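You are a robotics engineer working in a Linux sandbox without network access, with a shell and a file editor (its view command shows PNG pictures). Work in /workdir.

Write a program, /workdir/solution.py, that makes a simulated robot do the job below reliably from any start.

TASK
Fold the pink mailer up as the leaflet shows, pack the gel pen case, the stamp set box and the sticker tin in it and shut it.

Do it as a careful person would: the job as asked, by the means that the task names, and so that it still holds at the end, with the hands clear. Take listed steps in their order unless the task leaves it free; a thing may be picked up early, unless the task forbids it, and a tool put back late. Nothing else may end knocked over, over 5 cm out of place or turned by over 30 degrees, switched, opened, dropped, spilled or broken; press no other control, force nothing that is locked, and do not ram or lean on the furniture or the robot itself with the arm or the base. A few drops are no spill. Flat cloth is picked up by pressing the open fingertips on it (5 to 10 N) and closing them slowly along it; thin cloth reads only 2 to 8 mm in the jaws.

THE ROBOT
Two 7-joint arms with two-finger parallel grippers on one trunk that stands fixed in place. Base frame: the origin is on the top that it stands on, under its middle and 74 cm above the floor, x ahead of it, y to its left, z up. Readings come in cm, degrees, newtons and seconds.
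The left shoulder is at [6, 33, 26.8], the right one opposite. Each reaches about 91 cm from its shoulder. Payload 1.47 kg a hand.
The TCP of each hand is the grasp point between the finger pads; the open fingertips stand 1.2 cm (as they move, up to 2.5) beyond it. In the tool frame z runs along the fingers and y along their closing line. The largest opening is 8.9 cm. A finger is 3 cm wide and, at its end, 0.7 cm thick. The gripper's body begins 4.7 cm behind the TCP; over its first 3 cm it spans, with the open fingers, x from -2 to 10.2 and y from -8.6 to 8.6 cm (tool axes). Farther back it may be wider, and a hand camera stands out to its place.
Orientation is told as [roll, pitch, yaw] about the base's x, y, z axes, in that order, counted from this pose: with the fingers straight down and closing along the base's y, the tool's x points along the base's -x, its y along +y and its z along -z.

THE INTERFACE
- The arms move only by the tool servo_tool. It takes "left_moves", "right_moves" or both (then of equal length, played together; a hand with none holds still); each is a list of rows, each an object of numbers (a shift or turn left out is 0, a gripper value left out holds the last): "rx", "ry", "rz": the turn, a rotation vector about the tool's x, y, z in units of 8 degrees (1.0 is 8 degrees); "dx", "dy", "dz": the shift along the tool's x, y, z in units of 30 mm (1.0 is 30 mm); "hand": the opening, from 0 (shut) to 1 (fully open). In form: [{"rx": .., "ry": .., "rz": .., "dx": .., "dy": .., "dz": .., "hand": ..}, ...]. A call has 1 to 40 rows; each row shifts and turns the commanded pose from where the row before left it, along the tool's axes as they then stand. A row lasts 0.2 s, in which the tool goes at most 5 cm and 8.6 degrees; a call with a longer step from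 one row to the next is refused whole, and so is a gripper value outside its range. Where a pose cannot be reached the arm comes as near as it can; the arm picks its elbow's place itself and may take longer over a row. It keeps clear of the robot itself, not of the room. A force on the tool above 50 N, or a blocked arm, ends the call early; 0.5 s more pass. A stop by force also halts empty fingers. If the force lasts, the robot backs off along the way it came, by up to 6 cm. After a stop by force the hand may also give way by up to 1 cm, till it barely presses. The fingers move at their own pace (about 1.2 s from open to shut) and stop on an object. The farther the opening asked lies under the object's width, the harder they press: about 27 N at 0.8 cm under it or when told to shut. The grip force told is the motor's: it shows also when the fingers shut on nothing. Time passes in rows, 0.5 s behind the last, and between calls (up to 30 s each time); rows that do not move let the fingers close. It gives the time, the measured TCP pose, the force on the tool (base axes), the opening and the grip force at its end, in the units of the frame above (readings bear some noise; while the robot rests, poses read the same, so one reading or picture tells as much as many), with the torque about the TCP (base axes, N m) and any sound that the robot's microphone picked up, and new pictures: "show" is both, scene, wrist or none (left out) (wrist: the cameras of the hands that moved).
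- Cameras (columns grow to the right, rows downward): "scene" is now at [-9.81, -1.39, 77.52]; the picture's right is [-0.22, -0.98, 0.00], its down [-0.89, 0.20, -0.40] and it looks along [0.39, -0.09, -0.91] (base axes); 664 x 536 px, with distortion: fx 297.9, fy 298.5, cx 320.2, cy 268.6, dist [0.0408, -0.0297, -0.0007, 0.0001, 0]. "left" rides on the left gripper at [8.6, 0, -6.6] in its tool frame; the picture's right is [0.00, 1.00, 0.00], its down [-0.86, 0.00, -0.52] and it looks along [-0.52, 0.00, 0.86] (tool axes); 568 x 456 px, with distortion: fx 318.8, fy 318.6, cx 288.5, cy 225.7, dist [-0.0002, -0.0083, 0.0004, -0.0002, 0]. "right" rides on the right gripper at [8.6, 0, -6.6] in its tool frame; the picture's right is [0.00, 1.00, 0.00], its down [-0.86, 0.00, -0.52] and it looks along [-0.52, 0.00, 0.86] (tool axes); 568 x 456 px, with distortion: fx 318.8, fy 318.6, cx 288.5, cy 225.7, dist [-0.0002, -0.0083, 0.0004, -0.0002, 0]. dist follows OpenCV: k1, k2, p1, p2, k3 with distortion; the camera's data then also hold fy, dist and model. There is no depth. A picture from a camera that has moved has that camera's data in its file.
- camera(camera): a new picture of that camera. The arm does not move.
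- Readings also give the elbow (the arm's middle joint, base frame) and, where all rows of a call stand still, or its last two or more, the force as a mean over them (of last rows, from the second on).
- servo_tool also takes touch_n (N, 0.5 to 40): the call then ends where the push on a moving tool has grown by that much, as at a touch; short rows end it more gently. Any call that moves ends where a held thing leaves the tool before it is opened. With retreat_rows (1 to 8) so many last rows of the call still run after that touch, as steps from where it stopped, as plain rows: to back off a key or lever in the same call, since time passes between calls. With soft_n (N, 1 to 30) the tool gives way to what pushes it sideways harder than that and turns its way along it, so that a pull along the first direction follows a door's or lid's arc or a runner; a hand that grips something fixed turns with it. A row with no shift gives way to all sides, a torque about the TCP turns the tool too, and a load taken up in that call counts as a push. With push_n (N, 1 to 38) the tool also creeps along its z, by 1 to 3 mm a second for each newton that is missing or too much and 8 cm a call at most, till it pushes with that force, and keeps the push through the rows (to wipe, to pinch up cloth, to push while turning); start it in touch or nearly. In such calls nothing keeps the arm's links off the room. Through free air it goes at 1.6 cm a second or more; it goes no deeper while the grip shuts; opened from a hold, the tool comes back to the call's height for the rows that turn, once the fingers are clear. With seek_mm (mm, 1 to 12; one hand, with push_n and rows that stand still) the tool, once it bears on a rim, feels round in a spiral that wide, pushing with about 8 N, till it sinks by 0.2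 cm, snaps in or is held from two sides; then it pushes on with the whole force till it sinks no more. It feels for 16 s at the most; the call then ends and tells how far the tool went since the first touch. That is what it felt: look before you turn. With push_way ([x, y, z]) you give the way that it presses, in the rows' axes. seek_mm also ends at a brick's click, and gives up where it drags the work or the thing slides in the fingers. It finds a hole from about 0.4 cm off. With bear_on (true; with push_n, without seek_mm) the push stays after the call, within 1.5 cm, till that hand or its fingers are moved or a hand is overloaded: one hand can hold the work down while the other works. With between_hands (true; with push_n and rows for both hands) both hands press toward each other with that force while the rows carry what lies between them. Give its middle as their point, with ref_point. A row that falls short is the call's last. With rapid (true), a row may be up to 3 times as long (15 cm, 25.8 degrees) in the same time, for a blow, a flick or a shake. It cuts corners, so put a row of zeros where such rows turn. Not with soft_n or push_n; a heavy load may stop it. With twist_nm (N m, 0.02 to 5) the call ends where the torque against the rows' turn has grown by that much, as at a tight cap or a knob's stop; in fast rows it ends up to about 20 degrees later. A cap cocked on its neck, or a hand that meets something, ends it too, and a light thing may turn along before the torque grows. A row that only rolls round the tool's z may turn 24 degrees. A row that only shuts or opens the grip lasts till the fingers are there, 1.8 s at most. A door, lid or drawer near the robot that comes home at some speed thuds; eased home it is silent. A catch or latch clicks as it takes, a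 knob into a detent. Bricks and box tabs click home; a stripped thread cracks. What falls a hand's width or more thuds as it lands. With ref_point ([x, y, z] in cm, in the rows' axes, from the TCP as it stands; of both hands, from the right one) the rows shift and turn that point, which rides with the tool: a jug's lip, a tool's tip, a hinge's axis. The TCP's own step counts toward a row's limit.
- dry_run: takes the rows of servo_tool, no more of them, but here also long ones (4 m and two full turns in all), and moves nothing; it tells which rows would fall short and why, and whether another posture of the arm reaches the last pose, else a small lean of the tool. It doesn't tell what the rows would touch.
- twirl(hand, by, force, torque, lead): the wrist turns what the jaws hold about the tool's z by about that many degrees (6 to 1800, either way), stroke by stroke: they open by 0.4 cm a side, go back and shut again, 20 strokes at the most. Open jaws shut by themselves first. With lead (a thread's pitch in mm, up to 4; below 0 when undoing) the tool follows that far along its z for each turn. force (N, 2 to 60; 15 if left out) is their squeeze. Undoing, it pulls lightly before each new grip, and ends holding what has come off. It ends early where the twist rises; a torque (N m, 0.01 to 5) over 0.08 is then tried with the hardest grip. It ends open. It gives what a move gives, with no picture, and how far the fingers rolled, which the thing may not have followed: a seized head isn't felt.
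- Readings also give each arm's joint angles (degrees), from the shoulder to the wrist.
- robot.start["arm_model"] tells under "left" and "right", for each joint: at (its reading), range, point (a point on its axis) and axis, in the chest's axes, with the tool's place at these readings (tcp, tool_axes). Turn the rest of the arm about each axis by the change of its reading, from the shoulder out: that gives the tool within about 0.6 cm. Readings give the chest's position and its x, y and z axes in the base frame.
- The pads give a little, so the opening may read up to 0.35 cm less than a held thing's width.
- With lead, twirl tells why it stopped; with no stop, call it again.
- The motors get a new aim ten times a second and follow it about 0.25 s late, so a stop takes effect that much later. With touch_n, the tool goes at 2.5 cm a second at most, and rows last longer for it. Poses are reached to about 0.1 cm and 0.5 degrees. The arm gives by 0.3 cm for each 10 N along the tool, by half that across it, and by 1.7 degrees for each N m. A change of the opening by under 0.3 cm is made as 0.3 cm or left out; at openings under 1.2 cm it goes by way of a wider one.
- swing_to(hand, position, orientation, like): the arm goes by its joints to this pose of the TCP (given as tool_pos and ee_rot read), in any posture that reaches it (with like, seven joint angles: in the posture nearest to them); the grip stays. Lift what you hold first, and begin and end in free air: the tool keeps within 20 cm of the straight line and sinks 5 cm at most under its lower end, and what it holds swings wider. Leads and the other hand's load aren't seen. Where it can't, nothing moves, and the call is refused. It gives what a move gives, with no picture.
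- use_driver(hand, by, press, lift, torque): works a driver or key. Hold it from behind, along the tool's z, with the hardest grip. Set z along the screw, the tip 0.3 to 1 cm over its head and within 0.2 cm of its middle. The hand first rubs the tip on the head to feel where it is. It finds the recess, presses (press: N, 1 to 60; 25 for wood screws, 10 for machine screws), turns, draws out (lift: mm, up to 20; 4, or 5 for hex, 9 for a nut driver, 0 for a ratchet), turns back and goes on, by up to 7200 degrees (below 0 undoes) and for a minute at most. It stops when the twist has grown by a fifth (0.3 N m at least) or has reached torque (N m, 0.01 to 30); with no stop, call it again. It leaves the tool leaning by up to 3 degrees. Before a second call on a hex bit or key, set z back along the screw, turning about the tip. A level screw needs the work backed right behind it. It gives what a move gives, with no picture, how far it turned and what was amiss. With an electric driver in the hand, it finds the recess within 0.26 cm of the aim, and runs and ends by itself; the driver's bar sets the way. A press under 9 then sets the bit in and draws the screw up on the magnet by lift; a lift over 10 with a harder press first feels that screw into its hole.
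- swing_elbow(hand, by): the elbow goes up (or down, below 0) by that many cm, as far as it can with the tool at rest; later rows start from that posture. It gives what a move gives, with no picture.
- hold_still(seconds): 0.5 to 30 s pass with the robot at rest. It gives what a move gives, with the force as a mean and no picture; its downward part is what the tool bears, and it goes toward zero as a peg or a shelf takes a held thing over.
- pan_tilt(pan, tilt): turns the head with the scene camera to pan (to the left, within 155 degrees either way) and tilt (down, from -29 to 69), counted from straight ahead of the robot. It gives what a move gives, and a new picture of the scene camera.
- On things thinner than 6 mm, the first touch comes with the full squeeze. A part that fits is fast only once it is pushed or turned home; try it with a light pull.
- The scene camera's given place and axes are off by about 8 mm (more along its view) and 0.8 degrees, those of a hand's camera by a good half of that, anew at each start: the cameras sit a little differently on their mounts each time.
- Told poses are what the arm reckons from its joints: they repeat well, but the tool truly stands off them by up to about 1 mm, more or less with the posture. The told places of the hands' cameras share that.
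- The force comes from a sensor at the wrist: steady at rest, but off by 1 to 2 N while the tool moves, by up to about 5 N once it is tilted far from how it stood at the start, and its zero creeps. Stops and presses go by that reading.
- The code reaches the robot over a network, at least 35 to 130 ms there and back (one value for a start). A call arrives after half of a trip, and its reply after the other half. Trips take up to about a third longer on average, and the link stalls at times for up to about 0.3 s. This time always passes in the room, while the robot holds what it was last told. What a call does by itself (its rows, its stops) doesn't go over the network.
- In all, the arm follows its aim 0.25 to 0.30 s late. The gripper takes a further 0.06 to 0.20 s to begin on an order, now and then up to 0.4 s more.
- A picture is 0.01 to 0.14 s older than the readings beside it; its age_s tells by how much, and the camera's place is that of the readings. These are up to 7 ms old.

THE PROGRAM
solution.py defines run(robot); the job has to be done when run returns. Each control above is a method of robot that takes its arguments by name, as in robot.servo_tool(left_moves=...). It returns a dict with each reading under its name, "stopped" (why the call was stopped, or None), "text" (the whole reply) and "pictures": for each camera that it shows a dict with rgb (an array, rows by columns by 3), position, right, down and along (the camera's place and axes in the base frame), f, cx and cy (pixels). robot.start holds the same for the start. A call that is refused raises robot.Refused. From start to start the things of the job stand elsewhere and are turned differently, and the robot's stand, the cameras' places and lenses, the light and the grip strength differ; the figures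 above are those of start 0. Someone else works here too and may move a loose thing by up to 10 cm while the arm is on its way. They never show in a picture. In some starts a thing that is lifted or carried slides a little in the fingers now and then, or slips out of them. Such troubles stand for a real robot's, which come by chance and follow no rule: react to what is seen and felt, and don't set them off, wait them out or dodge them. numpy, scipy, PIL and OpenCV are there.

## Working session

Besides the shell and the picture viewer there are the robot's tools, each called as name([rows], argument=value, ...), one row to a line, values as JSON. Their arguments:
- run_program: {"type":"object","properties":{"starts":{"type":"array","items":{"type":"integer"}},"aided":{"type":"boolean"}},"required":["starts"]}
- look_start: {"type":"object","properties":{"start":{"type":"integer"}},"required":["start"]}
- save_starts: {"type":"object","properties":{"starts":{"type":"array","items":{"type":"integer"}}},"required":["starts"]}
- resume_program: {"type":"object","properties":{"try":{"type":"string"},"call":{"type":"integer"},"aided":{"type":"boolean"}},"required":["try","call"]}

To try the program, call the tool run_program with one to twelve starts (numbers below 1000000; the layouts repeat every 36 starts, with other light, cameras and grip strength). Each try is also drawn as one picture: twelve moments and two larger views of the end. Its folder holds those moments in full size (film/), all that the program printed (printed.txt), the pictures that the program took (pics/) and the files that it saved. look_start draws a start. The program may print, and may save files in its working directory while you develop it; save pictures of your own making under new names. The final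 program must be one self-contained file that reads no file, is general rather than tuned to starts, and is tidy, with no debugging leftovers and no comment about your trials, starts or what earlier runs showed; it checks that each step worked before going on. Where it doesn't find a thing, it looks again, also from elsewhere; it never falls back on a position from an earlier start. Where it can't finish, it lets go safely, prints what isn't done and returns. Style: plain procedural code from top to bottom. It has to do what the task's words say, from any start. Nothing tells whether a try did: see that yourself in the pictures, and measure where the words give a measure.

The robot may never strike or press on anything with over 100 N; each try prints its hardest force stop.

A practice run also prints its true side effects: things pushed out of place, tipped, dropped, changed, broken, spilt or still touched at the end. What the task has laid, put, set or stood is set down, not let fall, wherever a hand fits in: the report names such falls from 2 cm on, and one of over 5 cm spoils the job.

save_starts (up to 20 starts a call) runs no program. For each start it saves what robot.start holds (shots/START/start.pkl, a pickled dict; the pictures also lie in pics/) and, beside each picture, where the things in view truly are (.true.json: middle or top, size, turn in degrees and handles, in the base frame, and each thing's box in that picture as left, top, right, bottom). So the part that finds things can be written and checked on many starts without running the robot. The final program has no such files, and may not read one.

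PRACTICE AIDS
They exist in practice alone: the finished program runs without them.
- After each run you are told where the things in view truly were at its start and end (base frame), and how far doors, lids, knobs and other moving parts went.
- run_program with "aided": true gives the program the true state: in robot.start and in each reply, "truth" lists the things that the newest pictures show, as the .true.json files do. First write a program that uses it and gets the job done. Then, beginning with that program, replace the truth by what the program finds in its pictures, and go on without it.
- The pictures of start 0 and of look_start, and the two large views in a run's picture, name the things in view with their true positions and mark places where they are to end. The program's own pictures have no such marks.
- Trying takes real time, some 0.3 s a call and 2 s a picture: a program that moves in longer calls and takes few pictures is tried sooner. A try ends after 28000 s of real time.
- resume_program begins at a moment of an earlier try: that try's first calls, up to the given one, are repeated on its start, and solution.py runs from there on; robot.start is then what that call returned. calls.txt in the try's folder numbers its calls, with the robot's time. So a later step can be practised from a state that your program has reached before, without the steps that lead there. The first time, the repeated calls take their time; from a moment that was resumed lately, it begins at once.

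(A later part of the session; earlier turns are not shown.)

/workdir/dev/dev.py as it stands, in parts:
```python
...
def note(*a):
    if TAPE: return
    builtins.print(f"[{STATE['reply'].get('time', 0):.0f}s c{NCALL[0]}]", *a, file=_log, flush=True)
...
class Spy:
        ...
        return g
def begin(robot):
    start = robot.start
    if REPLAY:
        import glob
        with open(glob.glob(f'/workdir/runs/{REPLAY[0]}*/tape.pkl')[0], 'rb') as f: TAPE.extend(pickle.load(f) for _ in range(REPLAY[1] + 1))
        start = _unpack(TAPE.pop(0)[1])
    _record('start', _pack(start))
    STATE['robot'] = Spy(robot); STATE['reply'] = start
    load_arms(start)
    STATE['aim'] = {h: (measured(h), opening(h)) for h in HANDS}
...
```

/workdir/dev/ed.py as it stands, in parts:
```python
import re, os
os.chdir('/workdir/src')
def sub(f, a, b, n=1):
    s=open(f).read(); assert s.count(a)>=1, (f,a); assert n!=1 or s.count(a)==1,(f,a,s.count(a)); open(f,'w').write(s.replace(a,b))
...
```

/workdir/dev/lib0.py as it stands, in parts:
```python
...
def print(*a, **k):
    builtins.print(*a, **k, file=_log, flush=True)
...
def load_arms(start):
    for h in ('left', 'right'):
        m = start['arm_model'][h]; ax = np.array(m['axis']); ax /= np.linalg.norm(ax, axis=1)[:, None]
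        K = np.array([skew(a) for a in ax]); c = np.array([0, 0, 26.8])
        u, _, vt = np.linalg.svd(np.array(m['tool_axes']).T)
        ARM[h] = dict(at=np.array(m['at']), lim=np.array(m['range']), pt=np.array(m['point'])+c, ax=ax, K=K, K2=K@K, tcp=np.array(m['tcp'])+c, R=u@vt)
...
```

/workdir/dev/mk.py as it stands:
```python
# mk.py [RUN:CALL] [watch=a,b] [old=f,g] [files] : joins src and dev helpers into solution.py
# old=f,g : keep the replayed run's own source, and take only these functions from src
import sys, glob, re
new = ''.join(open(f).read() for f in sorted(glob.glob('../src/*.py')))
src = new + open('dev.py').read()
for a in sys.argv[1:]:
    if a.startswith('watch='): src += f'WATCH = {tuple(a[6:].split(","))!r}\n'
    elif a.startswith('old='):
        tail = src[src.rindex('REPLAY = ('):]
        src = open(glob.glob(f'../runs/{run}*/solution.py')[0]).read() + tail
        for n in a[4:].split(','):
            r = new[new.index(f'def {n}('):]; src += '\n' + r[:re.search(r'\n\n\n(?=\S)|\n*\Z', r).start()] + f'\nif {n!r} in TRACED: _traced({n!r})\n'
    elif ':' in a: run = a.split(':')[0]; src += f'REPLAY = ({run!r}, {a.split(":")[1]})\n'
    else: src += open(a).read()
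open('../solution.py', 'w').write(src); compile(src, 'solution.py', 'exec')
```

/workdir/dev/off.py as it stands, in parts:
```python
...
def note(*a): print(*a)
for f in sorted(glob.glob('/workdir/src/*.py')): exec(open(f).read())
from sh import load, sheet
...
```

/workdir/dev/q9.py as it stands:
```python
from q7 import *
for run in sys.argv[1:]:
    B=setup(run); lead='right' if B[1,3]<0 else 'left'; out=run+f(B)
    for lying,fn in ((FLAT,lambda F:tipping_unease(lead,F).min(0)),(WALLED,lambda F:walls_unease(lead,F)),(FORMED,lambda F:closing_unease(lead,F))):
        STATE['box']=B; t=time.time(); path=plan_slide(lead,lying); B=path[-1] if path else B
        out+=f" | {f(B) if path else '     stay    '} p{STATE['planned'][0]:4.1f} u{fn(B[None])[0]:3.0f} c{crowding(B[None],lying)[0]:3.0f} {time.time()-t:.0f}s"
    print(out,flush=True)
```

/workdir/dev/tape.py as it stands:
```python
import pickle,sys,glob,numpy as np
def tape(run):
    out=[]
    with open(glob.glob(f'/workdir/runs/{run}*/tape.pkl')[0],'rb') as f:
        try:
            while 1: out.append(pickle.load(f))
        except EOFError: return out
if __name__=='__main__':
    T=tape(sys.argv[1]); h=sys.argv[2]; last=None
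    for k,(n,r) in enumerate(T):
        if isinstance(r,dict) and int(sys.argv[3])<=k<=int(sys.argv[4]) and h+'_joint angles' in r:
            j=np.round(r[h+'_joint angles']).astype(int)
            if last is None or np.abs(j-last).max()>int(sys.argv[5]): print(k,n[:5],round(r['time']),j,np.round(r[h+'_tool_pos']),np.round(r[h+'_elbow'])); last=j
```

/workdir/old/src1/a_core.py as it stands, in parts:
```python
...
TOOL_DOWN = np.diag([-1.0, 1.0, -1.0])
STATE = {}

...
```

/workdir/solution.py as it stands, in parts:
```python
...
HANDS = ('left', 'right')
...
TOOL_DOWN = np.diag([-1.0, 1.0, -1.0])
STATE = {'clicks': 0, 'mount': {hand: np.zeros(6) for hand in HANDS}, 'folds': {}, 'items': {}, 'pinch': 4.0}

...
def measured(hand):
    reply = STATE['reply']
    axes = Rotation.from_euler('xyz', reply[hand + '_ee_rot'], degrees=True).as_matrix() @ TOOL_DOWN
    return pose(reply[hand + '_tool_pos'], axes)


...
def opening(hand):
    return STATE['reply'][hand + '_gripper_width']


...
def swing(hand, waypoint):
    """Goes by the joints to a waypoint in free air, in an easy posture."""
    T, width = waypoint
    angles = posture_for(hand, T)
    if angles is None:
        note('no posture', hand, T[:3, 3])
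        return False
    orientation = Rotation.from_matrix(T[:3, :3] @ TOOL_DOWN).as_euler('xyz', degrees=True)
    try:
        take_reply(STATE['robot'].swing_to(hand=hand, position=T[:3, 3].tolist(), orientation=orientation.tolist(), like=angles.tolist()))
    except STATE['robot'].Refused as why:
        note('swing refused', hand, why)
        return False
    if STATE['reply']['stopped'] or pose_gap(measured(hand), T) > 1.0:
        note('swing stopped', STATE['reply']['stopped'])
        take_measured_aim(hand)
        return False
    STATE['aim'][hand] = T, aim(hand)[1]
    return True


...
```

```bash
cd /workdir; sed -n 401,740p src/g_steps.py
```

```text
    roll_side(helper)
    set_folds(front=89, back=89)
    check(helper, ('lid',))
    let_go(lead)
    STATE['pinch'] = 4.0
    if plan_slide(lead, FORMED):
        take_front(lead, 4)
        slide(lead, FORMED)
        let_go(lead)
    return lead


# ---------------------------------------------------------------- packing

OVER_RIM, OVER_LID = 10.0, 29.0


def lid_gap(way, load):
    """How far a hand keeps from the lid on a way, with a load of this length in its fingers."""
    points = rim_points(STATE['box'], STATE['folds'])[:, 0]
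    points = points[points[:, 2] > RIM + 1]
    gaps = []
    for T, width in way:
        balls = np.vstack([hand_balls(width), [(x * max(load / 2 - 1.5, 0), 0, 1.5, 2.8 * bool(load)) for x in (-1, 0, 1)]])
        gaps.append(np.min(np.linalg.norm(apply(T, balls[:, :3])[:, None] - points, axis=-1) - balls[:, 3:]))
    return min(gaps)


def cross(hand, waypoint, load=0.0):
    """Takes a hand to a waypoint, by the side of the mailer or else over its lid."""
    here, B = aim(hand), STATE['box']
    ends = apply(inverse(B), [here[0][:3, 3], waypoint[0][:3, 3]])
    inner = np.argmin(np.linalg.norm(ends[:, :2], axis=1))
    T, width = (here, waypoint)[inner]
    asides = [[eased(hand, (B @ shift(x, y * np.sign(ends[1 - inner, 1])) @ inverse(B) @ T, width))] for x, y in ((1, 20), (3, 27))]
    for stops in [[]] + asides:
        way = sum((round_shoulder(hand, a, b) for a, b in zip([here] + stops, stops + [waypoint])), [])
        rows = split_into_rows({hand: way}, 2.0, 10.0)[hand]
        clear = lid_gap(rows, load) > min(3.0, lid_gap([here, waypoint], load) - 0.5)
        if clear and stretch(hand, np.array([T for T, _ in rows])).min() > UPRIGHT_SHORTEST:
            note('  cross low', len(stops), round(lid_gap(rows, load), 1))
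            if move(hand, way, 3.5, 8.4, carrying=bool(load)) or STATE['reply']['stopped']:
                return not STATE['reply']['stopped']
            break
    note('  cross high')
    return travel(hand, waypoint, OVER_LID, 3.5, bool(load))


def park(hand):
    """Puts a hand out to its side, where it leaves the table to the other one."""
    waypoint = sided(hand, [fingers_at([38, 66, 32], tool_axes(Z, X))])[0]
    if pose_gap(aim(hand)[0], waypoint[0]) > 1 and not travel(hand, waypoint, OVER_LID):
        raise Trouble(f'the {hand} hand could not get out of the way')


def spot_item(picture, name, reach=14.0):
    """Updates an item's pose from a picture, if it shows near its last place. Gives how far off it was, or None."""
    last = STATE['items'][name]
    margin, base = reach + 9, last[2, 3]
    fit, I = find_item(picture, name, last[:2, 3] - margin, (2 * margin,) * 2, 0.3, base)
    if fit > 0.3:
        fit, I = find_item(picture, name, I[:2, 3] - 10, (20, 20), 0.1, base, yaw_of(I) + np.arange(-6, 7))
    STATE['fit'] = fit  # dev
    if fit < 0.45:
        note('  item not seen', round(fit, 2))
        return None
    STATE['items'][name] = I = I @ flat_pose(0, 0, 180 * (last[:3, 0] @ I[:3, 0] < 0))
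    check_item(name, I, pose_gap(last, I))  # dev
    return pose_gap(last, I)


def rate_grasps(I, target):
    """For each hand and each grasp on an item, the room that the arm has, there and at the target."""
    rooms = {}
    for hand in HANDS:
        taking = grasp_leeway(hand, I[None])[:, 0]
        putting = grasp_leeway(hand, np.array([target, target @ flat_pose(0, 0, 180)])).max(1)
        rooms.update({(hand, k): min(a, b) + 0.01 * (a + b) - 0.6 * (k // 2) for k, (a, b) in enumerate(zip(taking, putting))})
    return rooms


def free_spot(name, wide, wanted):
    """How far along an item from the wanted place the open fingers miss the other items; and the side away from those."""
    length, width, _ = ITEMS[name][0]
    spots = np.array(sorted(np.linspace(-1, 1, 121) * (length / 2 + 0.7), key=lambda spot: abs(spot - wanted)))
    fingers = [(x, s * y, 0) for x in np.linspace(-1.5, 1.5, 7) for y in (width / 2, wide / 2 + 0.7) for s in (1, -1)]
    gaps, away = np.full(len(spots), 0.35), 0.0
    for other, I in STATE['items'].items():
        if other != name and not inside(other):
            T = inverse(I) @ STATE['items'][name]
            gap = (np.abs(apply(T, spots[:, None, None] * X + fingers)[..., :2]) - np.array(ITEMS[other][0][:2]) / 2).max(2).min(1)
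            away = -np.sign(inverse(T)[1, 3]) if gap[0] < gaps[0] else away
            gaps = np.minimum(gaps, gap)
    return spots[np.argmax(gaps)] - wanted, away


def spot_items(hand, name):
    """Updates the poses of an item and of those that lie near it. Gives how far off its own was, or None."""
    picture = take_picture(hand)
    for other, I in list(STATE['items'].items()):
        if other != name and not inside(other) and np.linalg.norm((I - STATE['items'][name])[:2, 3]) < 20:
            spot_item(picture, other)
    return spot_item(picture, name)


def pick(hand, name, G):
    """Looks at an item on the way down to it, grips it and lifts it. Gives the hand's pose in its frame, or None.
    An item that lies against another is only drawn aside by its end."""
    width = ITEMS[name][0][1]
    wide, along = width + (1.0 if inside(name) else 2.2), 0.0

    def over(height, gap=wide):
        T = STATE['items'][name] @ shift(along) @ G
        return eased(hand, fingers_at(T[:3, 3] + height * Z, T[:3, :3], gap))

    if not cross(hand, over(13)):
        return None
    off = spot_items(hand, name)
    if off is None:
        seek_item(hand, name)
    if off is None or off > 4 or not move(hand, [over(4)]):
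        return None
    off = spot_items(hand, name)
    along, away = free_spot(name, wide, G[0, 3])
    note('  free spot', round(along, 1), away)
    if off is not None and off < 3 and move(hand, [over(3), over(2)]):
        if move(hand, [over(0)], 1.0) and lag(hand) < 0.5 + 0.3 * inside(name):
            move(hand, [over(lag(hand) + 0.1 if lag(hand) > 0.1 else 0, width)], 0.5)
            if abs(grip(hand, 0) - width) < 0.45:
                held = inverse(STATE['items'][name]) @ aim(hand)[0]
                if abs(along) > 1.5:
                    nudge(hand, 2.2 * away * STATE['items'][name][:3, 1] + 0.1 * Z, 0.6)
                    STATE['items'][name] = STATE['items'][name] @ shift(y=2.2 * away)
                elif nudge(hand, (OVER_RIM - STATE['items'][name][2, 3]) * Z, 2.0, carrying=True):
                    return held
    note('  pick failed', force(hand).round())
    grip(hand, wide)
    nudge(hand, 10 * Z)
    return None


def seek_item(hand, name):
    """Looks for an item from higher up, round its last place and then over the whole table."""
    last = STATE['items'][name]
    for x, y in (last[:2, 3], (34, 25 * SIDE[hand]), (40, 0), (25, 55 * SIDE[hand])):
        if travel(hand, eased(hand, fingers_at([x + 5, y, 36], tool_axes(Z, X))), OVER_LID):
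            fit, I = find_item(take_picture(hand), name, MAP_CORNER, MAP_SIZE, 0.4, 0.0)
            if fit > 0.36:
                STATE['items'][name] = I
                return
    raise Trouble(f'the {name} is not to be seen')


def inside(name):
    x, y, _ = apply(inverse(STATE['box']), STATE['items'][name][:3, 3])
    return abs(x) < HALF_DEPTH - 1.5 and abs(y) < HALF_WIDTH - 3


def packed(name):
    """Whether an item lies in the tray, clear of where the lid's wings and its tuck flap will go."""
    x, y, _ = np.abs(apply(inverse(STATE['box']) @ STATE['items'][name], [(*p, 0) for p in oblong(*ITEMS[name][0][:2])])).T
    return x.max() < 4.4 and y.max() < 7.3


def put(hand, name, held, level):
    """Carries an item to the tray, sets it down and looks at the two. The deeper the hand goes, the farther it keeps from the lid."""
    length, width, _ = ITEMS[name][0]

    def over(height, aside=0.0):
        return eased(hand, (shift(z=height) @ there @ held @ shift(aside), aim(hand)[1]))

    for _ in range(3):
        places = [STATE['box'] @ flat_pose(1.2 - 0.3 * level, 0, yaw, level) for yaw in (90, -90)]
        there = max(places, key=lambda F: leeway(hand, F[None], [(held, 0)])[0])
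        down = cross(hand, over(OVER_RIM - level), length + 2 * abs(held[0, 3])) and move(hand, [over(2.5)], 2.0, carrying=True, touch_n=12)
        down = down and move(hand, [over(0.25)], 1.0, carrying=True)
        note('  put', down, opening(hand), force(hand).round())
        if down or opening(hand) < width - 0.6 or 'left the tool' in (STATE['reply']['stopped'] or ''):
            break
        nudge(hand, (OVER_LID - measured(hand)[2, 3]) * Z, carrying=True)
        look(hand, ('lid',))
    else:
        raise Trouble(f'the {name} does not go into the tray')
    STATE['items'][name] = flat_pose(*(measured(hand) @ inverse(held))[:2, 3], yaw_of(there), level * down)
    grip(hand, width + 0.8)
    nudge(hand, max(12 - measured(hand)[2, 3], 3) * Z)
    cross(hand, over(19, 3))
    picture = take_picture(hand)
    if not look(hand, (), picture):
        check(hand, ('lid',))
    if spot_item(picture, name) is None:
        seek_item(hand, name)
    note('  in box', np.round([*(inverse(STATE['box']) @ STATE['items'][name])[:2, 3], yaw_of(inverse(STATE['box']) @ STATE['items'][name]) % 180], 1))


def pack_item(name, level):
    """Picks an item and puts it into the tray until it lies there well. A grasp that fails loses favour."""
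    failed = []
    for _ in range(8):
        before = STATE['items'][name]
        rooms = rate_grasps(before, STATE['box'] @ flat_pose(0, 0, 90, level))
        hand, k = max(rooms, key=lambda choice: rooms[choice] - 1.5 * failed.count(choice))
        note('  with', hand, k, round(rooms[hand, k], 1))
        park(OTHER[hand])
        untwist(hand)
        held = pick(hand, name, GRASPS[k])
        if held is not None:
            put(hand, name, held, level)
        elif pose_gap(before, STATE['items'][name]) < 2:
            failed.append((hand, k))
            park(hand)
        if packed(name):
            return
    raise Trouble(f'the {name} could not be packed')


def pack():
    level = CARD
    for name in ITEMS:
        pack_item(name, level)
        level += ITEMS[name][0][2]


# ---------------------------------------------------------------- shutting

def sticks_out(picture, angles):
    """Whether a picture shows pink where the mailer would reach with some creases at these angles, but should not.
    Parts of the picture with other things behind them do not count."""
    wanted, other = (silhouette(picture, STATE['box'], dict(STATE['folds'], **changes)) for changes in ({}, angles))
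    for z in (0, 2, 4):
        for pixel in project(picture, plane(MAP_CORNER, MAP_SIZE, 1.0, z)[STATE['room']['tall'] < 1]):
            cv2.circle(wanted, tuple(int(c) for c in pixel), 5, 1, -1)
    region = (other > 0) & (cv2.dilate(wanted, np.ones((11, 11))) == 0) & (picture['free'] > 0)
    note('  sticks out', region.sum(), np.sum(picture['pink'][region] > 0.2))
    return np.sum(picture['pink'][region] > 0.2) > 0.35 * max(region.sum(), 200)


def fold_wing(hand):
    for _ in range(3):
        check(hand, ('lid',))
        sweep, out = wing_way(STATE['folds']['lid'])
        follow(hand, sweep)
        wait(4)
        follow(hand, out + pokes([(0, 21, 17)], 42) + WING_VIEW)
        set_folds(**{hand + ' wing': 97})
        if not sticks_out(take_picture(hand), {hand + ' wing': 25}):
            return
    raise Trouble(f'the {hand} wing of the lid does not stay folded')


def hold_by_rim(hand, push):
    go_to(hand, [on_rim(13, 12)])
    grip(hand, FULL)
    follow(hand, [on_rim(9.1, 9), on_rim(9.1, 7.7)])
    if not press_down(hand, push):
        raise Trouble('the tray could not be held down')


def pressing(hand):
    return force(hand)[2] > 9


def tuck_flap(hand):
    """Pushes the lid down, bends its flap and leads that behind the front wall. Tells whether the tray has stayed in place."""
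    start = STATE['folds']['lid']
    follow(hand, behind_lid(start))
    follow(hand, edges([lid_spot(a, 9.5) for a in (*np.arange(start, 80, 15), 80, 89)], 6, 1, 0), 2.0)
    wait(6)
    follow(hand, edges([(8.9, 7.2)]) + TUCK_BEND[:-2], 1.0)
    if pressing(OTHER[hand]):
        follow(hand, TUCK_BEND[-2:], 1.0)
        wait(2)
    follow(hand, TUCK_ROUND, 2.0)
    if pressing(OTHER[hand]):
        follow(hand, TUCK_IN, 1.0)
        follow(hand, edges([(7, 8), (7, 14)]))
    return pressing(OTHER[hand])


def press_lid(hand):
    """Presses the lid home and tells whether it stays there."""
    follow(hand, edges([(4, 15)], 2, 1, 0))
    follow(hand, LID_HOME, 1.0)
    wait(6)
    nudge(hand, 8 * Z)
    set_folds(lid=90, tuck=90)
    follow(hand, LID_VIEW)
    picture = take_picture(hand)
    return look(hand, (), picture) and not any(sticks_out(picture, angles) for angles in ({'lid': 55, 'tuck': 50}, {'lid': 74}))


def shut(lead):
    helper = OTHER[lead]
    for hand in HANDS:
        go_to(hand, LOOKOUT, 24)
    check(lead, ('lid',))
    take_front(lead, 2)
    fold_wing(helper)
    hold_by_rim(helper, 26)
    let_go(lead)
    fold_wing(lead)
    loose = ('lid',)
    for _ in range(4):
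        follow(helper, [on_rim(9.6, 9), on_rim(13, 12)])
        check(lead, loose)
        hold_by_rim(helper, 33)
        if (STATE['folds'].get('tuck', 0) > 80 or tuck_flap(lead)) and press_lid(lead):
            return
        set_folds(lid=55, tuck=40)
        loose = ('tuck', 'lid')
    raise Trouble('the lid does not stay shut')


def stand_clear():
    """Sets down what a hand still carries, lets go and raises both hands."""
    for hand in HANDS:
        take_measured_aim(hand)
        if aim(hand)[1] == 0 and opening(hand) > 3:
            nudge(hand, -measured(hand)[2, 3] * Z, 1.0, touch_n=6)
        if aim(hand)[1] == 0 and opening(hand) > 0.15:
            grip(hand, min(opening(hand) + 2.5, FULL))
    for hand in HANDS:
        nudge(hand, max(24 - measured(hand)[2, 3], 0) * Z)


def run(robot):
    begin(robot)
    to_do = ['folding the mailer', 'packing it', 'shutting it']
    try:
        survey()
        lead = fold_tray()
        to_do.pop(0)
        pack()
        to_do.pop(0)
        shut(lead)
        print('Done: the mailer is folded, packed and shut.')
    except (Trouble, robot.Refused) as why:
        note('TROUBLE', why)
        print(f'Not done: {", ".join(to_do)}; {why}.')
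    stand_clear()
```

```bash
cd /workdir/dev; cat ed.py; python3 - <<'E'
exec(open('/workdir/dev/ed.py').read())
sub(G, '''def run(robot):
    begin(robot)
''', '''def begin(robot):
    STATE.update(robot=robot, reply=robot.start, clicks=0, folds={}, items={}, pinch=4.0, mount={hand: np.zeros(6) for hand in HANDS})
    STATE['aim'] = {hand: (measured(hand), opening(hand)) for hand in HANDS}
    load_arms(robot.start)


def run(robot):
    begin(robot)
''')
sub(A, '''STATE = {'clicks': 0, 'mount': {hand: np.zeros(6) for hand in HANDS}, 'folds': {}, 'items': {}, 'pinch': 4.0}''', '''STATE = {}''')
sub(A, '''import re

import numpy''', '''"""Folds the pink mailer, packs the gel pen case, the stamp set box and the sticker tin in it and shuts it."""
import re

import numpy''')
s = open('/workdir/dev/dev.py').read()
s = s.replace("    STATE['robot'] = Spy(robot); STATE['reply'] = start\n", "    STATE.update(robot=Spy(robot), reply=start, clicks=0, folds={}, items={}, pinch=4.0, mount={hand: np.zeros(6) for hand in HANDS})\n")
open('/workdir/dev/dev.py','w').write(s)
E
cat > clean.py <<'E'
import glob, re
src = ''.join(open(f).read() for f in sorted(glob.glob('/workdir/src/*.py')))
lines = [l for l in src.split('\n') if not l.strip().startswith('note(') and not l.endswith('# dev')]
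src = '\n'.join(lines).replace("except STATE['robot'].Refused as why:", "except STATE['robot'].Refused:")
src = re.sub(r'\n{4,}', '\n\n\n', src).rstrip('\n') + '\n'
assert 'note(' not in src and 'open(' not in src
compile(src, 'solution.py', 'exec'); open('/workdir/solution.py', 'w').write(src)
print(len(src.splitlines()), 'lines')
E
python3 clean.py; python3 -m pyflakes ../solution.py 2>&1 | head; grep -n "STATE\[.\(mount\|folds\).\]" off.py q9.py q0.py lib0.py | head; cat lay.py | head -30
```

```text
import re, os
os.chdir('/workdir/src')
def sub(f, a, b, n=1):
    s=open(f).read(); assert s.count(a)>=1, (f,a); assert n!=1 or s.count(a)==1,(f,a,s.count(a)); open(f,'w').write(s.replace(a,b))
def fn(f, name, new):
    s=open(f).read(); i=s.index('def '+name+'('); rest=s[i:]; j=re.search(r'\n\n\n(?=\S)|\n*\Z', rest).start()
    open(f,'w').write(s[:i]+new.strip('\n')+(rest[j:] if new.strip() else rest[j:].lstrip('\n')))
A,B,D,E,F,G='a_core.py','b_arm.py','d_sight.py','e_ways.py','f_plan.py','g_steps.py'
1788 lines
python3.13: No module named pyflakes
off.py:7:STATE['mount']={h:np.zeros(6) for h in HANDS}
q0.py:4:    st=pickle.load(open(f'../shots/{i}/start.pkl','rb')); STATE['reply']=st; load_arms(st); STATE['mount']['scene']=np.zeros(6)
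import json, numpy as np
def things(i):
    T={}
    for k in ['scene','left','right']:
        for t in json.load(open(f'/workdir/shots/{i}/pics/000_{k}.true.json'))['things']: T[t['name']]=t
    return T
if __name__=='__main__':
    names=set()
    for i in range(36):
        T=things(i); names|=set(T); m=T['pink mailer']
        f=lambda n:('%3.0f %3.0f %3.0f'%(*T[n]['centre'][:2],T[n]['yaw'])) if n in T else '     ?     '
        print('%2d M %3.0f %3.0f %3.0f'%(i,*m['centre'][:2],(m['yaw'])%180-90),'| B',f('order board'),'| P',f('gel pen case'),'| S',f('stamp set box'),'| T',f('sticker tin'),'|',[T[n]['size'] for n in ('gel pen case','stamp set box','sticker tin') if n in T] if i%9==0 else '')
    print([n for n in names if 'pink mailer' not in n])
```

run_program(starts=[361,362,368])

```text
start 361: the program ran to its end; ended at 559 s after 299 calls; force stops 0; side effects: none; picture: runs/093_start361/film.png
truly, at the start (base frame, cm): pink mailer middle [34.3, -18.9, 0.2], turned 84.0 degrees; gel pen case middle [21.3, 22.8, 1.4], turned 74.0 degrees; pink mailer inside top [33.9, -18.9, 0.3], turned 84.0 degrees; stamp set box middle [29.5, 20.4, 1.5], turned 74.0 degrees; sticker tin middle [37.6, 18.1, 1.4], turned 74.0 degrees; pink mailer front wall middle [43.3, -19.9, 0.2], turned to 0.0 degrees (shut 90.0, open 0.0); pink mailer left front ear middle [41.9, -31.6, 0.2], turned to -0.0 degrees (shut 90.0, open 0.0); pink mailer right front ear middle [44.5, -8.2, 0.2], turned to -0.0 degrees (shut 90.0, open 0.0); pink mailer left outer wall middle [32.8, -31.8, 0.2], turned to -0.0 degrees (shut 90.0, open 0.0); pink mailer right outer wall middle [35.8, -6.0, 0.2], turned to -0.0 degrees (shut 90.0, open 0.0); pink mailer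 back wall middle [25.2, -17.9, 0.2], turned to -0.0 degrees (shut 90.0, open 0.0); pink mailer left wall top middle [32.4, -35.4, 0.2], turned to 0.0 degrees (shut 90.0, open 0.0); pink mailer right wall top middle [36.2, -2.4, 0.2], turned to 0.0 degrees (shut 90.0, open 0.0); order board middle [29.5, 20.4, 0.3], turned 74.0 degrees; pink mailer left back ear middle [24.1, -29.6, 0.2], turned to 0.0 degrees (shut 90.0, open 0.0); pink mailer right back ear middle [26.7, -6.2, 0.2], turned to 0.0 degrees (shut 90.0, open 0.0)
truly, at the end (base frame, cm): pink mailer middle [41.3, -19.9, 0.2], turned 91.0 degrees; gel pen case middle [42.2, -19.8, 1.1], turned -90.0 degrees; pink mailer inside top [40.9, -19.9, 0.3], turned 91.0 degrees; stamp set box middle [41.7, -20.1, 2.8], turned 91.0 degrees; sticker tin middle [41.2, -20.0, 4.4], turned 91.0 degrees; pink mailer right wall top middle [41.1, -10.6, 6.9], turned to 87.0 degrees (shut 90.0, open 0.0); pink mailer right lid wing middle [40.9, -11.7, 4.3], turned to 95.2 degrees (shut 90.0, open 0.0); pink mailer right inner wall middle [41.1, -11.0, 3.6], turned to 92.4 degrees (shut 90.0, open 0.0); pink mailer right outer wall middle [41.1, -10.3, 3.5], turned to 89.6 degrees (shut 90.0, open 0.0); pink mailer lid middle [41.1, -19.9, 6.8], turned to 91.2 degrees (shut 90.0, open 0.0); pink mailer tuck flap middle [46.7, -19.8, 3.7], turned to 88.4 degrees (shut 90.0, open 0.0); pink mailer back wall middle [35.5, -20.0, 3.5], turned to 89.4 degrees (shut 90.0, open 0.0); pink mailer left wall top middle [41.4, -29.1, 6.9], turned to 85.5 degrees (shut 90.0, open 0.0); pink mailer front wall middle [47.0, -19.8, 3.5], turned to 90.4 degrees (shut 90.0, open 0.0); pink mailer left outer wall middle [41.4, -29.5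, 3.5], turned to 89.6 degrees (shut 90.0, open 0.0); pink mailer left lid wing middle [41.2, -28.0, 4.3], turned to 98.7 degrees (shut 90.0, open 0.0)
truly, parts that move: pink mailer front wall turns from 90 (shut) to 0 (open) degrees: 0 at the start, -42.6 to 91.1 on the way, 90.4 at the end; pink mailer left front ear turns from 90 (shut) to 0 (open) degrees: -0 at the start, -0 to 156.2 on the way, 89.5 at the end; pink mailer right front ear turns from 90 (shut) to 0 (open) degrees: -0 at the start, -0 to 162.5 on the way, 89.5 at the end; pink mailer left outer wall turns from 90 (shut) to 0 (open) degrees: -0 at the start, -1.8 to 90.3 on the way, 89.6 at the end; pink mailer right outer wall turns from 90 (shut) to 0 (open) degrees: -0 at the start, -0.4 to 90.4 on the way, 89.6 at the end; pink mailer back wall turns from 90 (shut) to 0 (open) degrees: -0 at the start, -0 to 137.2 on the way, 89.4 at the end; pink mailer left wall top turns from 90 (shut) to 0 (open) degrees: 0 at the start, 0 to 88.5 on the way, 85.5 at the end; pink mailer right wall top turns from 90 (shut) to 0 (open) degrees: 0 at the start, 0 to 87.9 on the way, 87 at the end
Done: the mailer is folded, packed and shut.

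start 362: the program ran to its end; ended at 526 s after 279 calls; force stops 0; side effects: none; picture: runs/093_start362/film.png
truly, at the start (base frame, cm): pink mailer middle [29.5, -10.8, 0.2], turned 125.0 degrees; gel pen case middle [21.9, 25.5, 1.4], turned 91.0 degrees; pink mailer inside top [29.2, -11.0, 0.3], turned 125.0 degrees; stamp set box middle [30.4, 25.7, 1.5], turned 91.0 degrees; sticker tin middle [38.9, 25.8, 1.4], turned 91.0 degrees; pink mailer left front ear middle [43.7, -15.3, 0.2], turned to -0.0 degrees (shut 90.0, open 0.0); pink mailer front wall middle [37.0, -5.6, 0.2], turned to 0.0 degrees (shut 90.0, open 0.0); pink mailer left outer wall middle [37.0, -21.4, 0.2], turned to -0.0 degrees (shut 90.0, open 0.0); pink mailer left wall top middle [39.1, -24.4, 0.2], turned to 0.0 degrees (shut 90.0, open 0.0); pink mailer left inner wall middle [41.2, -27.4, 0.2], turned to 0.0 degrees (shut 90.0, open 0.0); pink mailer right front ear middle [30.1, 4.0, 0.2], turned to -0.0 degrees (shut 90.0, open 0.0); pink mailer left back ear middle [29.0, -25.6, 0.2], turned to 0.0 degrees (shut 90.0, open 0.0); order board middle [30.4, 25.7, 0.3], turned 91.0 degrees; pink mailer back wall middle [22.1, -16.1, 0.2], turned to -0.0 degrees (shut 90.0, open 0.0); burnisher middle [41.5, 54.0, 1.2], turned 94.0 degrees; pink mailer right outer wall middle [22.1, -0.2, 0.2], turned to -0.0 degrees (shut 90.0, open 0.0)
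truly, at the end (base frame, cm): pink mailer middle [42.1, -20.8, 0.2], turned 89.0 degrees; gel pen case middle [43.0, -21.2, 1.1], turned -92.0 degrees; pink mailer inside top [41.7, -20.8, 0.3], turned 89.0 degrees; stamp set box middle [42.5, -21.2, 2.8], turned 88.0 degrees; sticker tin middle [41.9, -20.7, 4.4], turned -91.0 degrees; pink mailer right wall top middle [42.4, -11.5, 6.8], turned to 91.6 degrees (shut 90.0, open 0.0); pink mailer right lid wing middle [42.1, -12.7, 4.3], turned to 96.9 degrees (shut 90.0, open 0.0); pink mailer right outer wall middle [42.4, -11.2, 3.5], turned to 89.6 degrees (shut 90.0, open 0.0); pink mailer right inner wall middle [42.4, -11.9, 3.5], turned to 87.8 degrees (shut 90.0, open 0.0); pink mailer lid middle [41.9, -20.8, 6.8], turned to 91.0 degrees (shut 90.0, open 0.0); pink mailer tuck flap middle [47.5, -20.9, 3.8], turned to 88.6 degrees (shut 90.0, open 0.0); pink mailer back wall middle [36.4, -20.7, 3.5], turned to 89.5 degrees (shut 90.0, open 0.0); pink mailer front wall middle [47.9, -21.0, 3.5], turned to 90.4 degrees (shut 90.0, open 0.0); pink mailer left wall top middle [41.9, -30.1, 6.9], turned to 83.2 degrees (shut 90.0, open 0.0); pink mailer left outer wall middle [41.9, -30.4, 3.5], turned to 89.6 degrees (shut 90.0, open 0.0); pink mailer left lid wing middle [41.7, -28.9, 4.3], turned to 98.0 degrees (shut 90.0, open 0.0)
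truly, parts that move: pink mailer left front ear turns from 90 (shut) to 0 (open) degrees: -0 at the start, -0 to 157 on the way, 89.5 at the end; pink mailer front wall turns from 90 (shut) to 0 (open) degrees: 0 at the start, -42.7 to 91.1 on the way, 90.4 at the end; pink mailer left outer wall turns from 90 (shut) to 0 (open) degrees: -0 at the start, -1 to 90.4 on the way, 89.6 at the end; pink mailer left wall top turns from 90 (shut) to 0 (open) degrees: 0 at the start, -0.1 to 86.5 on the way, 83.2 at the end; pink mailer left inner wall turns from 90 (shut) to 0 (open) degrees: 0 at the start, 0 to 109.5 on the way, 96.1 at the end; pink mailer right front ear turns from 90 (shut) to 0 (open) degrees: -0 at the start, -0 to 163.4 on the way, 89.5 at the end; pink mailer left back ear turns from 90 (shut) to 0 (open) degrees: 0 at the start, -0.5 to 161.7 on the way, 89.5 at the end; pink mailer back wall turns from 90 (shut) to 0 (open) degrees: -0 at the start, -0 to 136.6 on the way, 89.5 at the end
Done: the mailer is folded, packed and shut.

start 368: the program ran to its end; ended at 117 s after 62 calls; force stops 1, the hardest at 50 N; side effects: none; picture: runs/093_start368/film.png
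truly, at the start (base frame, cm): pink mailer middle [29.1, -21.7, 0.2], turned 73.0 degrees; gel pen case middle [24.7, 10.6, 1.4], turned 154.0 degrees; pink mailer inside top [28.8, -21.6, 0.3], turned 73.0 degrees; stamp set box middle [28.4, 18.3, 1.5], turned 154.0 degrees; sticker tin middle [32.1, 25.9, 1.4], turned 154.0 degrees; pink mailer right front ear middle [41.1, -13.1, 0.2], turned to -0.0 degrees (shut 90.0, open 0.0); pink mailer front wall middle [37.8, -24.4, 0.2], turned to 0.0 degrees (shut 90.0, open 0.0); order board middle [28.4, 18.3, 0.3], turned 154.0 degrees; pink mailer right outer wall middle [32.9, -9.4, 0.2], turned to -0.0 degrees (shut 90.0, open 0.0); pink mailer right wall top middle [34.0, -5.8, 0.2], turned to 0.0 degrees (shut 90.0, open 0.0); pink mailer right inner wall middle [35.0, -2.4, 0.2], turned to 0.0 degrees (shut 90.0, open 0.0); pink mailer left front ear middle [34.3, -35.6, 0.2], turned to -0.0 degrees (shut 90.0, open 0.0); pink mailer right back ear middle [24.0, -7.8, 0.2], turned to 0.0 degrees (shut 90.0, open 0.0); pink mailer back wall middle [20.4, -19.1, 0.2], turned to -0.0 degrees (shut 90.0, open 0.0); pink mailer left outer wall middle [25.4, -34.1, 0.2], turned to -0.0 degrees (shut 90.0, open 0.0); pink mailer left wall top middle [24.3, -37.7, 0.2], turned to 0.0 degrees (shut 90.0, open 0.0)
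truly, at the end (base frame, cm): pink mailer middle [38.4, -21.7, 0.2], turned 85.0 degrees; gel pen case middle [24.7, 10.6, 1.4], turned 154.0 degrees; pink mailer inside top [38.0, -21.7, 0.3], turned 85.0 degrees; stamp set box middle [28.4, 18.3, 1.5], turned 154.0 degrees; sticker tin middle [32.1, 25.9, 1.4], turned 154.0 degrees; pink mailer front wall middle [46.6, -22.4, 2.4], turned to 43.2 degrees (shut 90.0, open 0.0); pink mailer left front ear middle [45.5, -34.2, 2.4], turned to 0.1 degrees (shut 90.0, open 0.0); pink mailer tuck flap middle [24.8, -20.6, 19.5], turned to 0.2 degrees (shut 90.0, open 0.0); pink mailer lid middle [28.0, -20.8, 11.5], turned to -0.1 degrees (shut 90.0, open 0.0); pink mailer left lid wing middle [27.1, -31.7, 11.5], turned to 0.2 degrees (shut 90.0, open 0.0); pink mailer right lid wing middle [29.0, -9.9, 11.5], turned to 0.2 degrees (shut 90.0, open 0.0); pink mailer right front ear middle [47.5, -10.7, 2.4], turned to 0.0 degrees (shut 90.0, open 0.0); pink mailer back wall middle [31.4, -21.1, 3.3], turned to 67.7 degrees (shut 90.0, open 0.0); pink mailer left outer wall middle [37.3, -34.6, 0.2], turned to 0.1 degrees (shut 90.0, open 0.0); pink mailer left back ear middle [30.5, -32.9, 3.1], turned to 0.1 degrees (shut 90.0, open 0.0); pink mailer right inner wall middle [40.2, -1.5, 0.2], turned to -0.0 degrees (shut 90.0, open 0.0)
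truly, parts that move: pink mailer right front ear turns from 90 (shut) to 0 (open) degrees: -0 at the start, -0 to -0 on the way, 0 at the end; pink mailer front wall turns from 90 (shut) to 0 (open) degrees: 0 at the start, -48 to 89.9 on the way, 43.2 at the end; pink mailer right outer wall turns from 90 (shut) to 0 (open) degrees: -0 at the start, -0 to 1.1 on the way, 0.3 at the end; pink mailer right wall top turns from 90 (shut) to 0 (open) degrees: 0 at the start, 0 to 0 on the way, 0 at the end; pink mailer right inner wall turns from 90 (shut) to 0 (open) degrees: 0 at the start, 0 to 0 on the way, -0 at the end; pink mailer left front ear turns from 90 (shut) to 0 (open) degrees: -0 at the start, -0 to 0.1 on the way, 0.1 at the end; pink mailer right back ear turns from 90 (shut) to 0 (open) degrees: 0 at the start, 0 to 0.2 on the way, 0.2 at the end; pink mailer back wall turns from 90 (shut) to 0 (open) degrees: -0 at the start, -0 to 138.9 on the way, 67.7 at the end
Not done: folding the mailer, packing it, shutting it; the right hand could not go its way.
```

View /workdir/runs/093_start368/film.png

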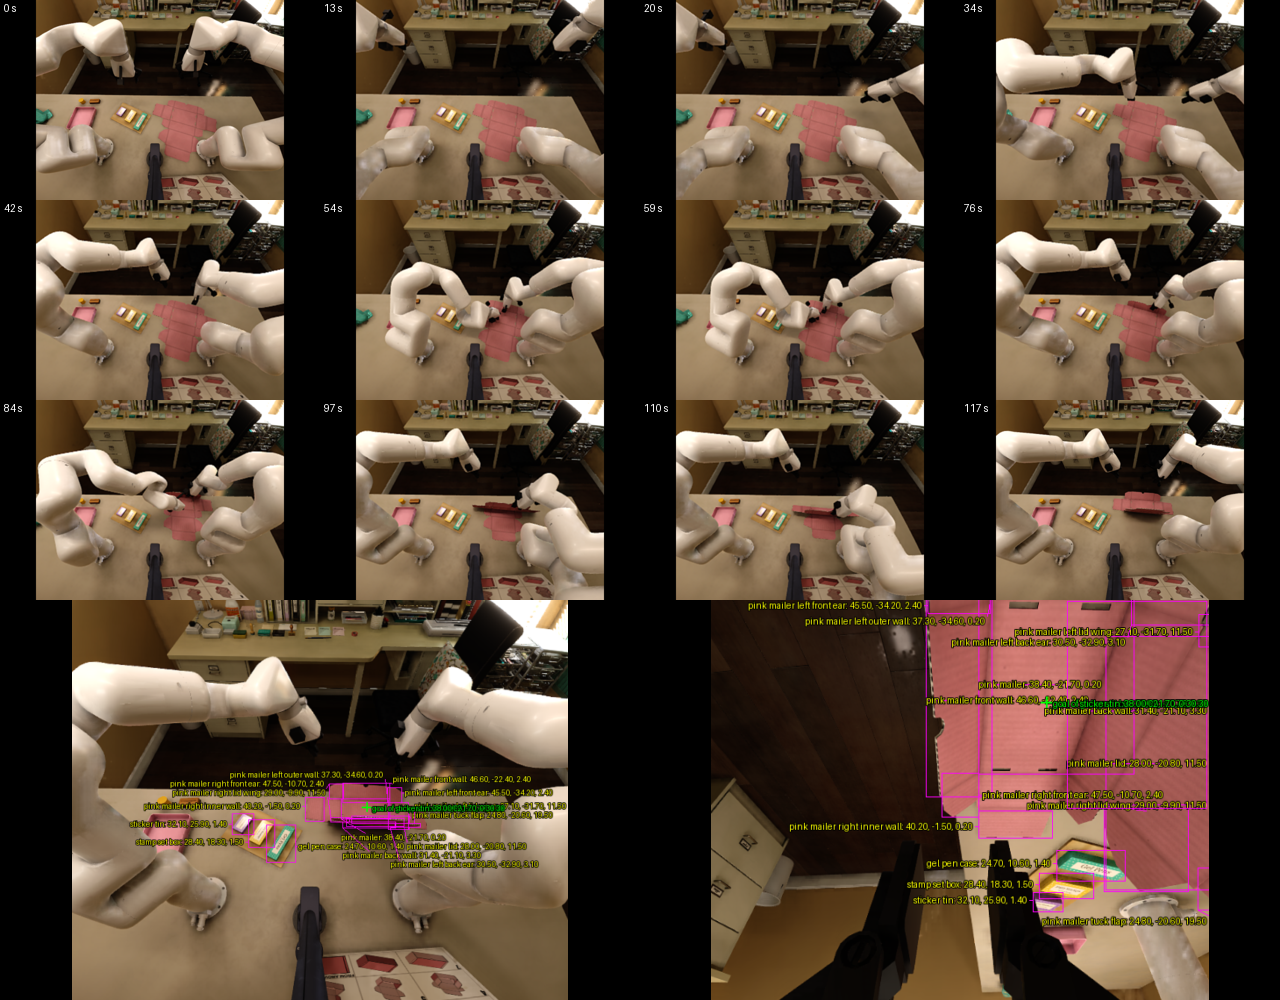

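```bash
cd /workdir/runs/093_start368; ls; tail -22 calls.txt | cut -c1-220
```

```text
calls.txt
film
film.png
pics
printed.txt
solution.py
41 70.5 s servo_tool
42 76.4 s servo_tool
43 78.8 s servo_tool
44 80.3 s servo_tool
45 81.3 s servo_tool
46 81.3 s camera
47 83.9 s servo_tool
48 85.3 s servo_tool
49 86.3 s servo_tool
50 87.3 s servo_tool
51 88.1 s servo_tool
52 90.9 s servo_tool
53 93.3 s servo_tool
54 95.8 s servo_tool
55 96.9 s servo_tool
56 97.9 s servo_tool
57 99.1 s servo_tool
58 109.7 s hold_still
59 113.2 s servo_tool
60 114.7 s servo_tool
61 115.5 s servo_tool
62 117.3 s servo_tool
```

```bash
cd /workdir/dev; python3 mk.py watch=raise_back; cat sm.py fz.py
```

```text
import sys,glob,re
for a in sys.argv[1:]:
  for d in sorted(glob.glob(f'/workdir/runs/{a}*')):
    L=open(d+'/log.txt').read().replace('np.float64','').replace('array','').splitlines(); print('#',d[14:],L[-1].split(']')[0]+']',open(d+'/printed.txt').read().strip()[-300:])
    for k,l in enumerate(L):
        show=re.search(r'stopped|short|BAD|TROUBLE|failed|not seen|refused|no posture|elbow|put False|again',l) or ('] lead' in l and (l.count('[')>3 or int(l.split()[4])>10))
        m=re.search(r'look \w ok ([\d.]+) moved\((\S+) (\S+) (\S+)\).*true \((\S+) (\S+) z(\S+) y(\S+) t(\S+)\)',l)
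        if m:
            s,dx,dy,dr,x,y,z,r,t=map(float,m.groups())
            show=show or s<0.65 or max(abs(dx),abs(dy))>1.5 or abs(dr)>4 or (k>5 and (max(abs(x),abs(y))>0.45 or abs(r)>2)) or z>0.6
            if 'pressed' in L[k-1]: l=L[k-1].split(']')[1]+l.split('true')[1]; show=1
            elif k==len(L)-1: show=1
        if '] side ' in l: l+=L[k+1].split(']')[1]; show=not re.search(r'width (0\.[89]|1\.0).*clicks 2$',l)
        if 'sticks out' in l and float(l.split()[-1])>30: show=1
        if show: print('  ',re.sub(r'; the commanded.*|\(the readings.*|..\w+ hand out of reach.*?can: |; short by.*','',l)[:260])
from tape import *
T=tape(sys.argv[1])
for k in range(int(sys.argv[2]),int(sys.argv[3])+1):
    r=T[k][1]
    if isinstance(r,dict) and 'left_tool_pos' in r: print(k,T[k][0][:3],*[f"{h[0]}{np.round(r[h+'_tool_pos'],2)} F{np.round(r[h+'_wrist_force']).astype(int)} w{r[h+'_gripper_width']:.1f}"+(f" {np.round(r[h+'_joint angles']).astype(int)}" if h in sys.argv[4:] else '') for h in('left','right')])
```

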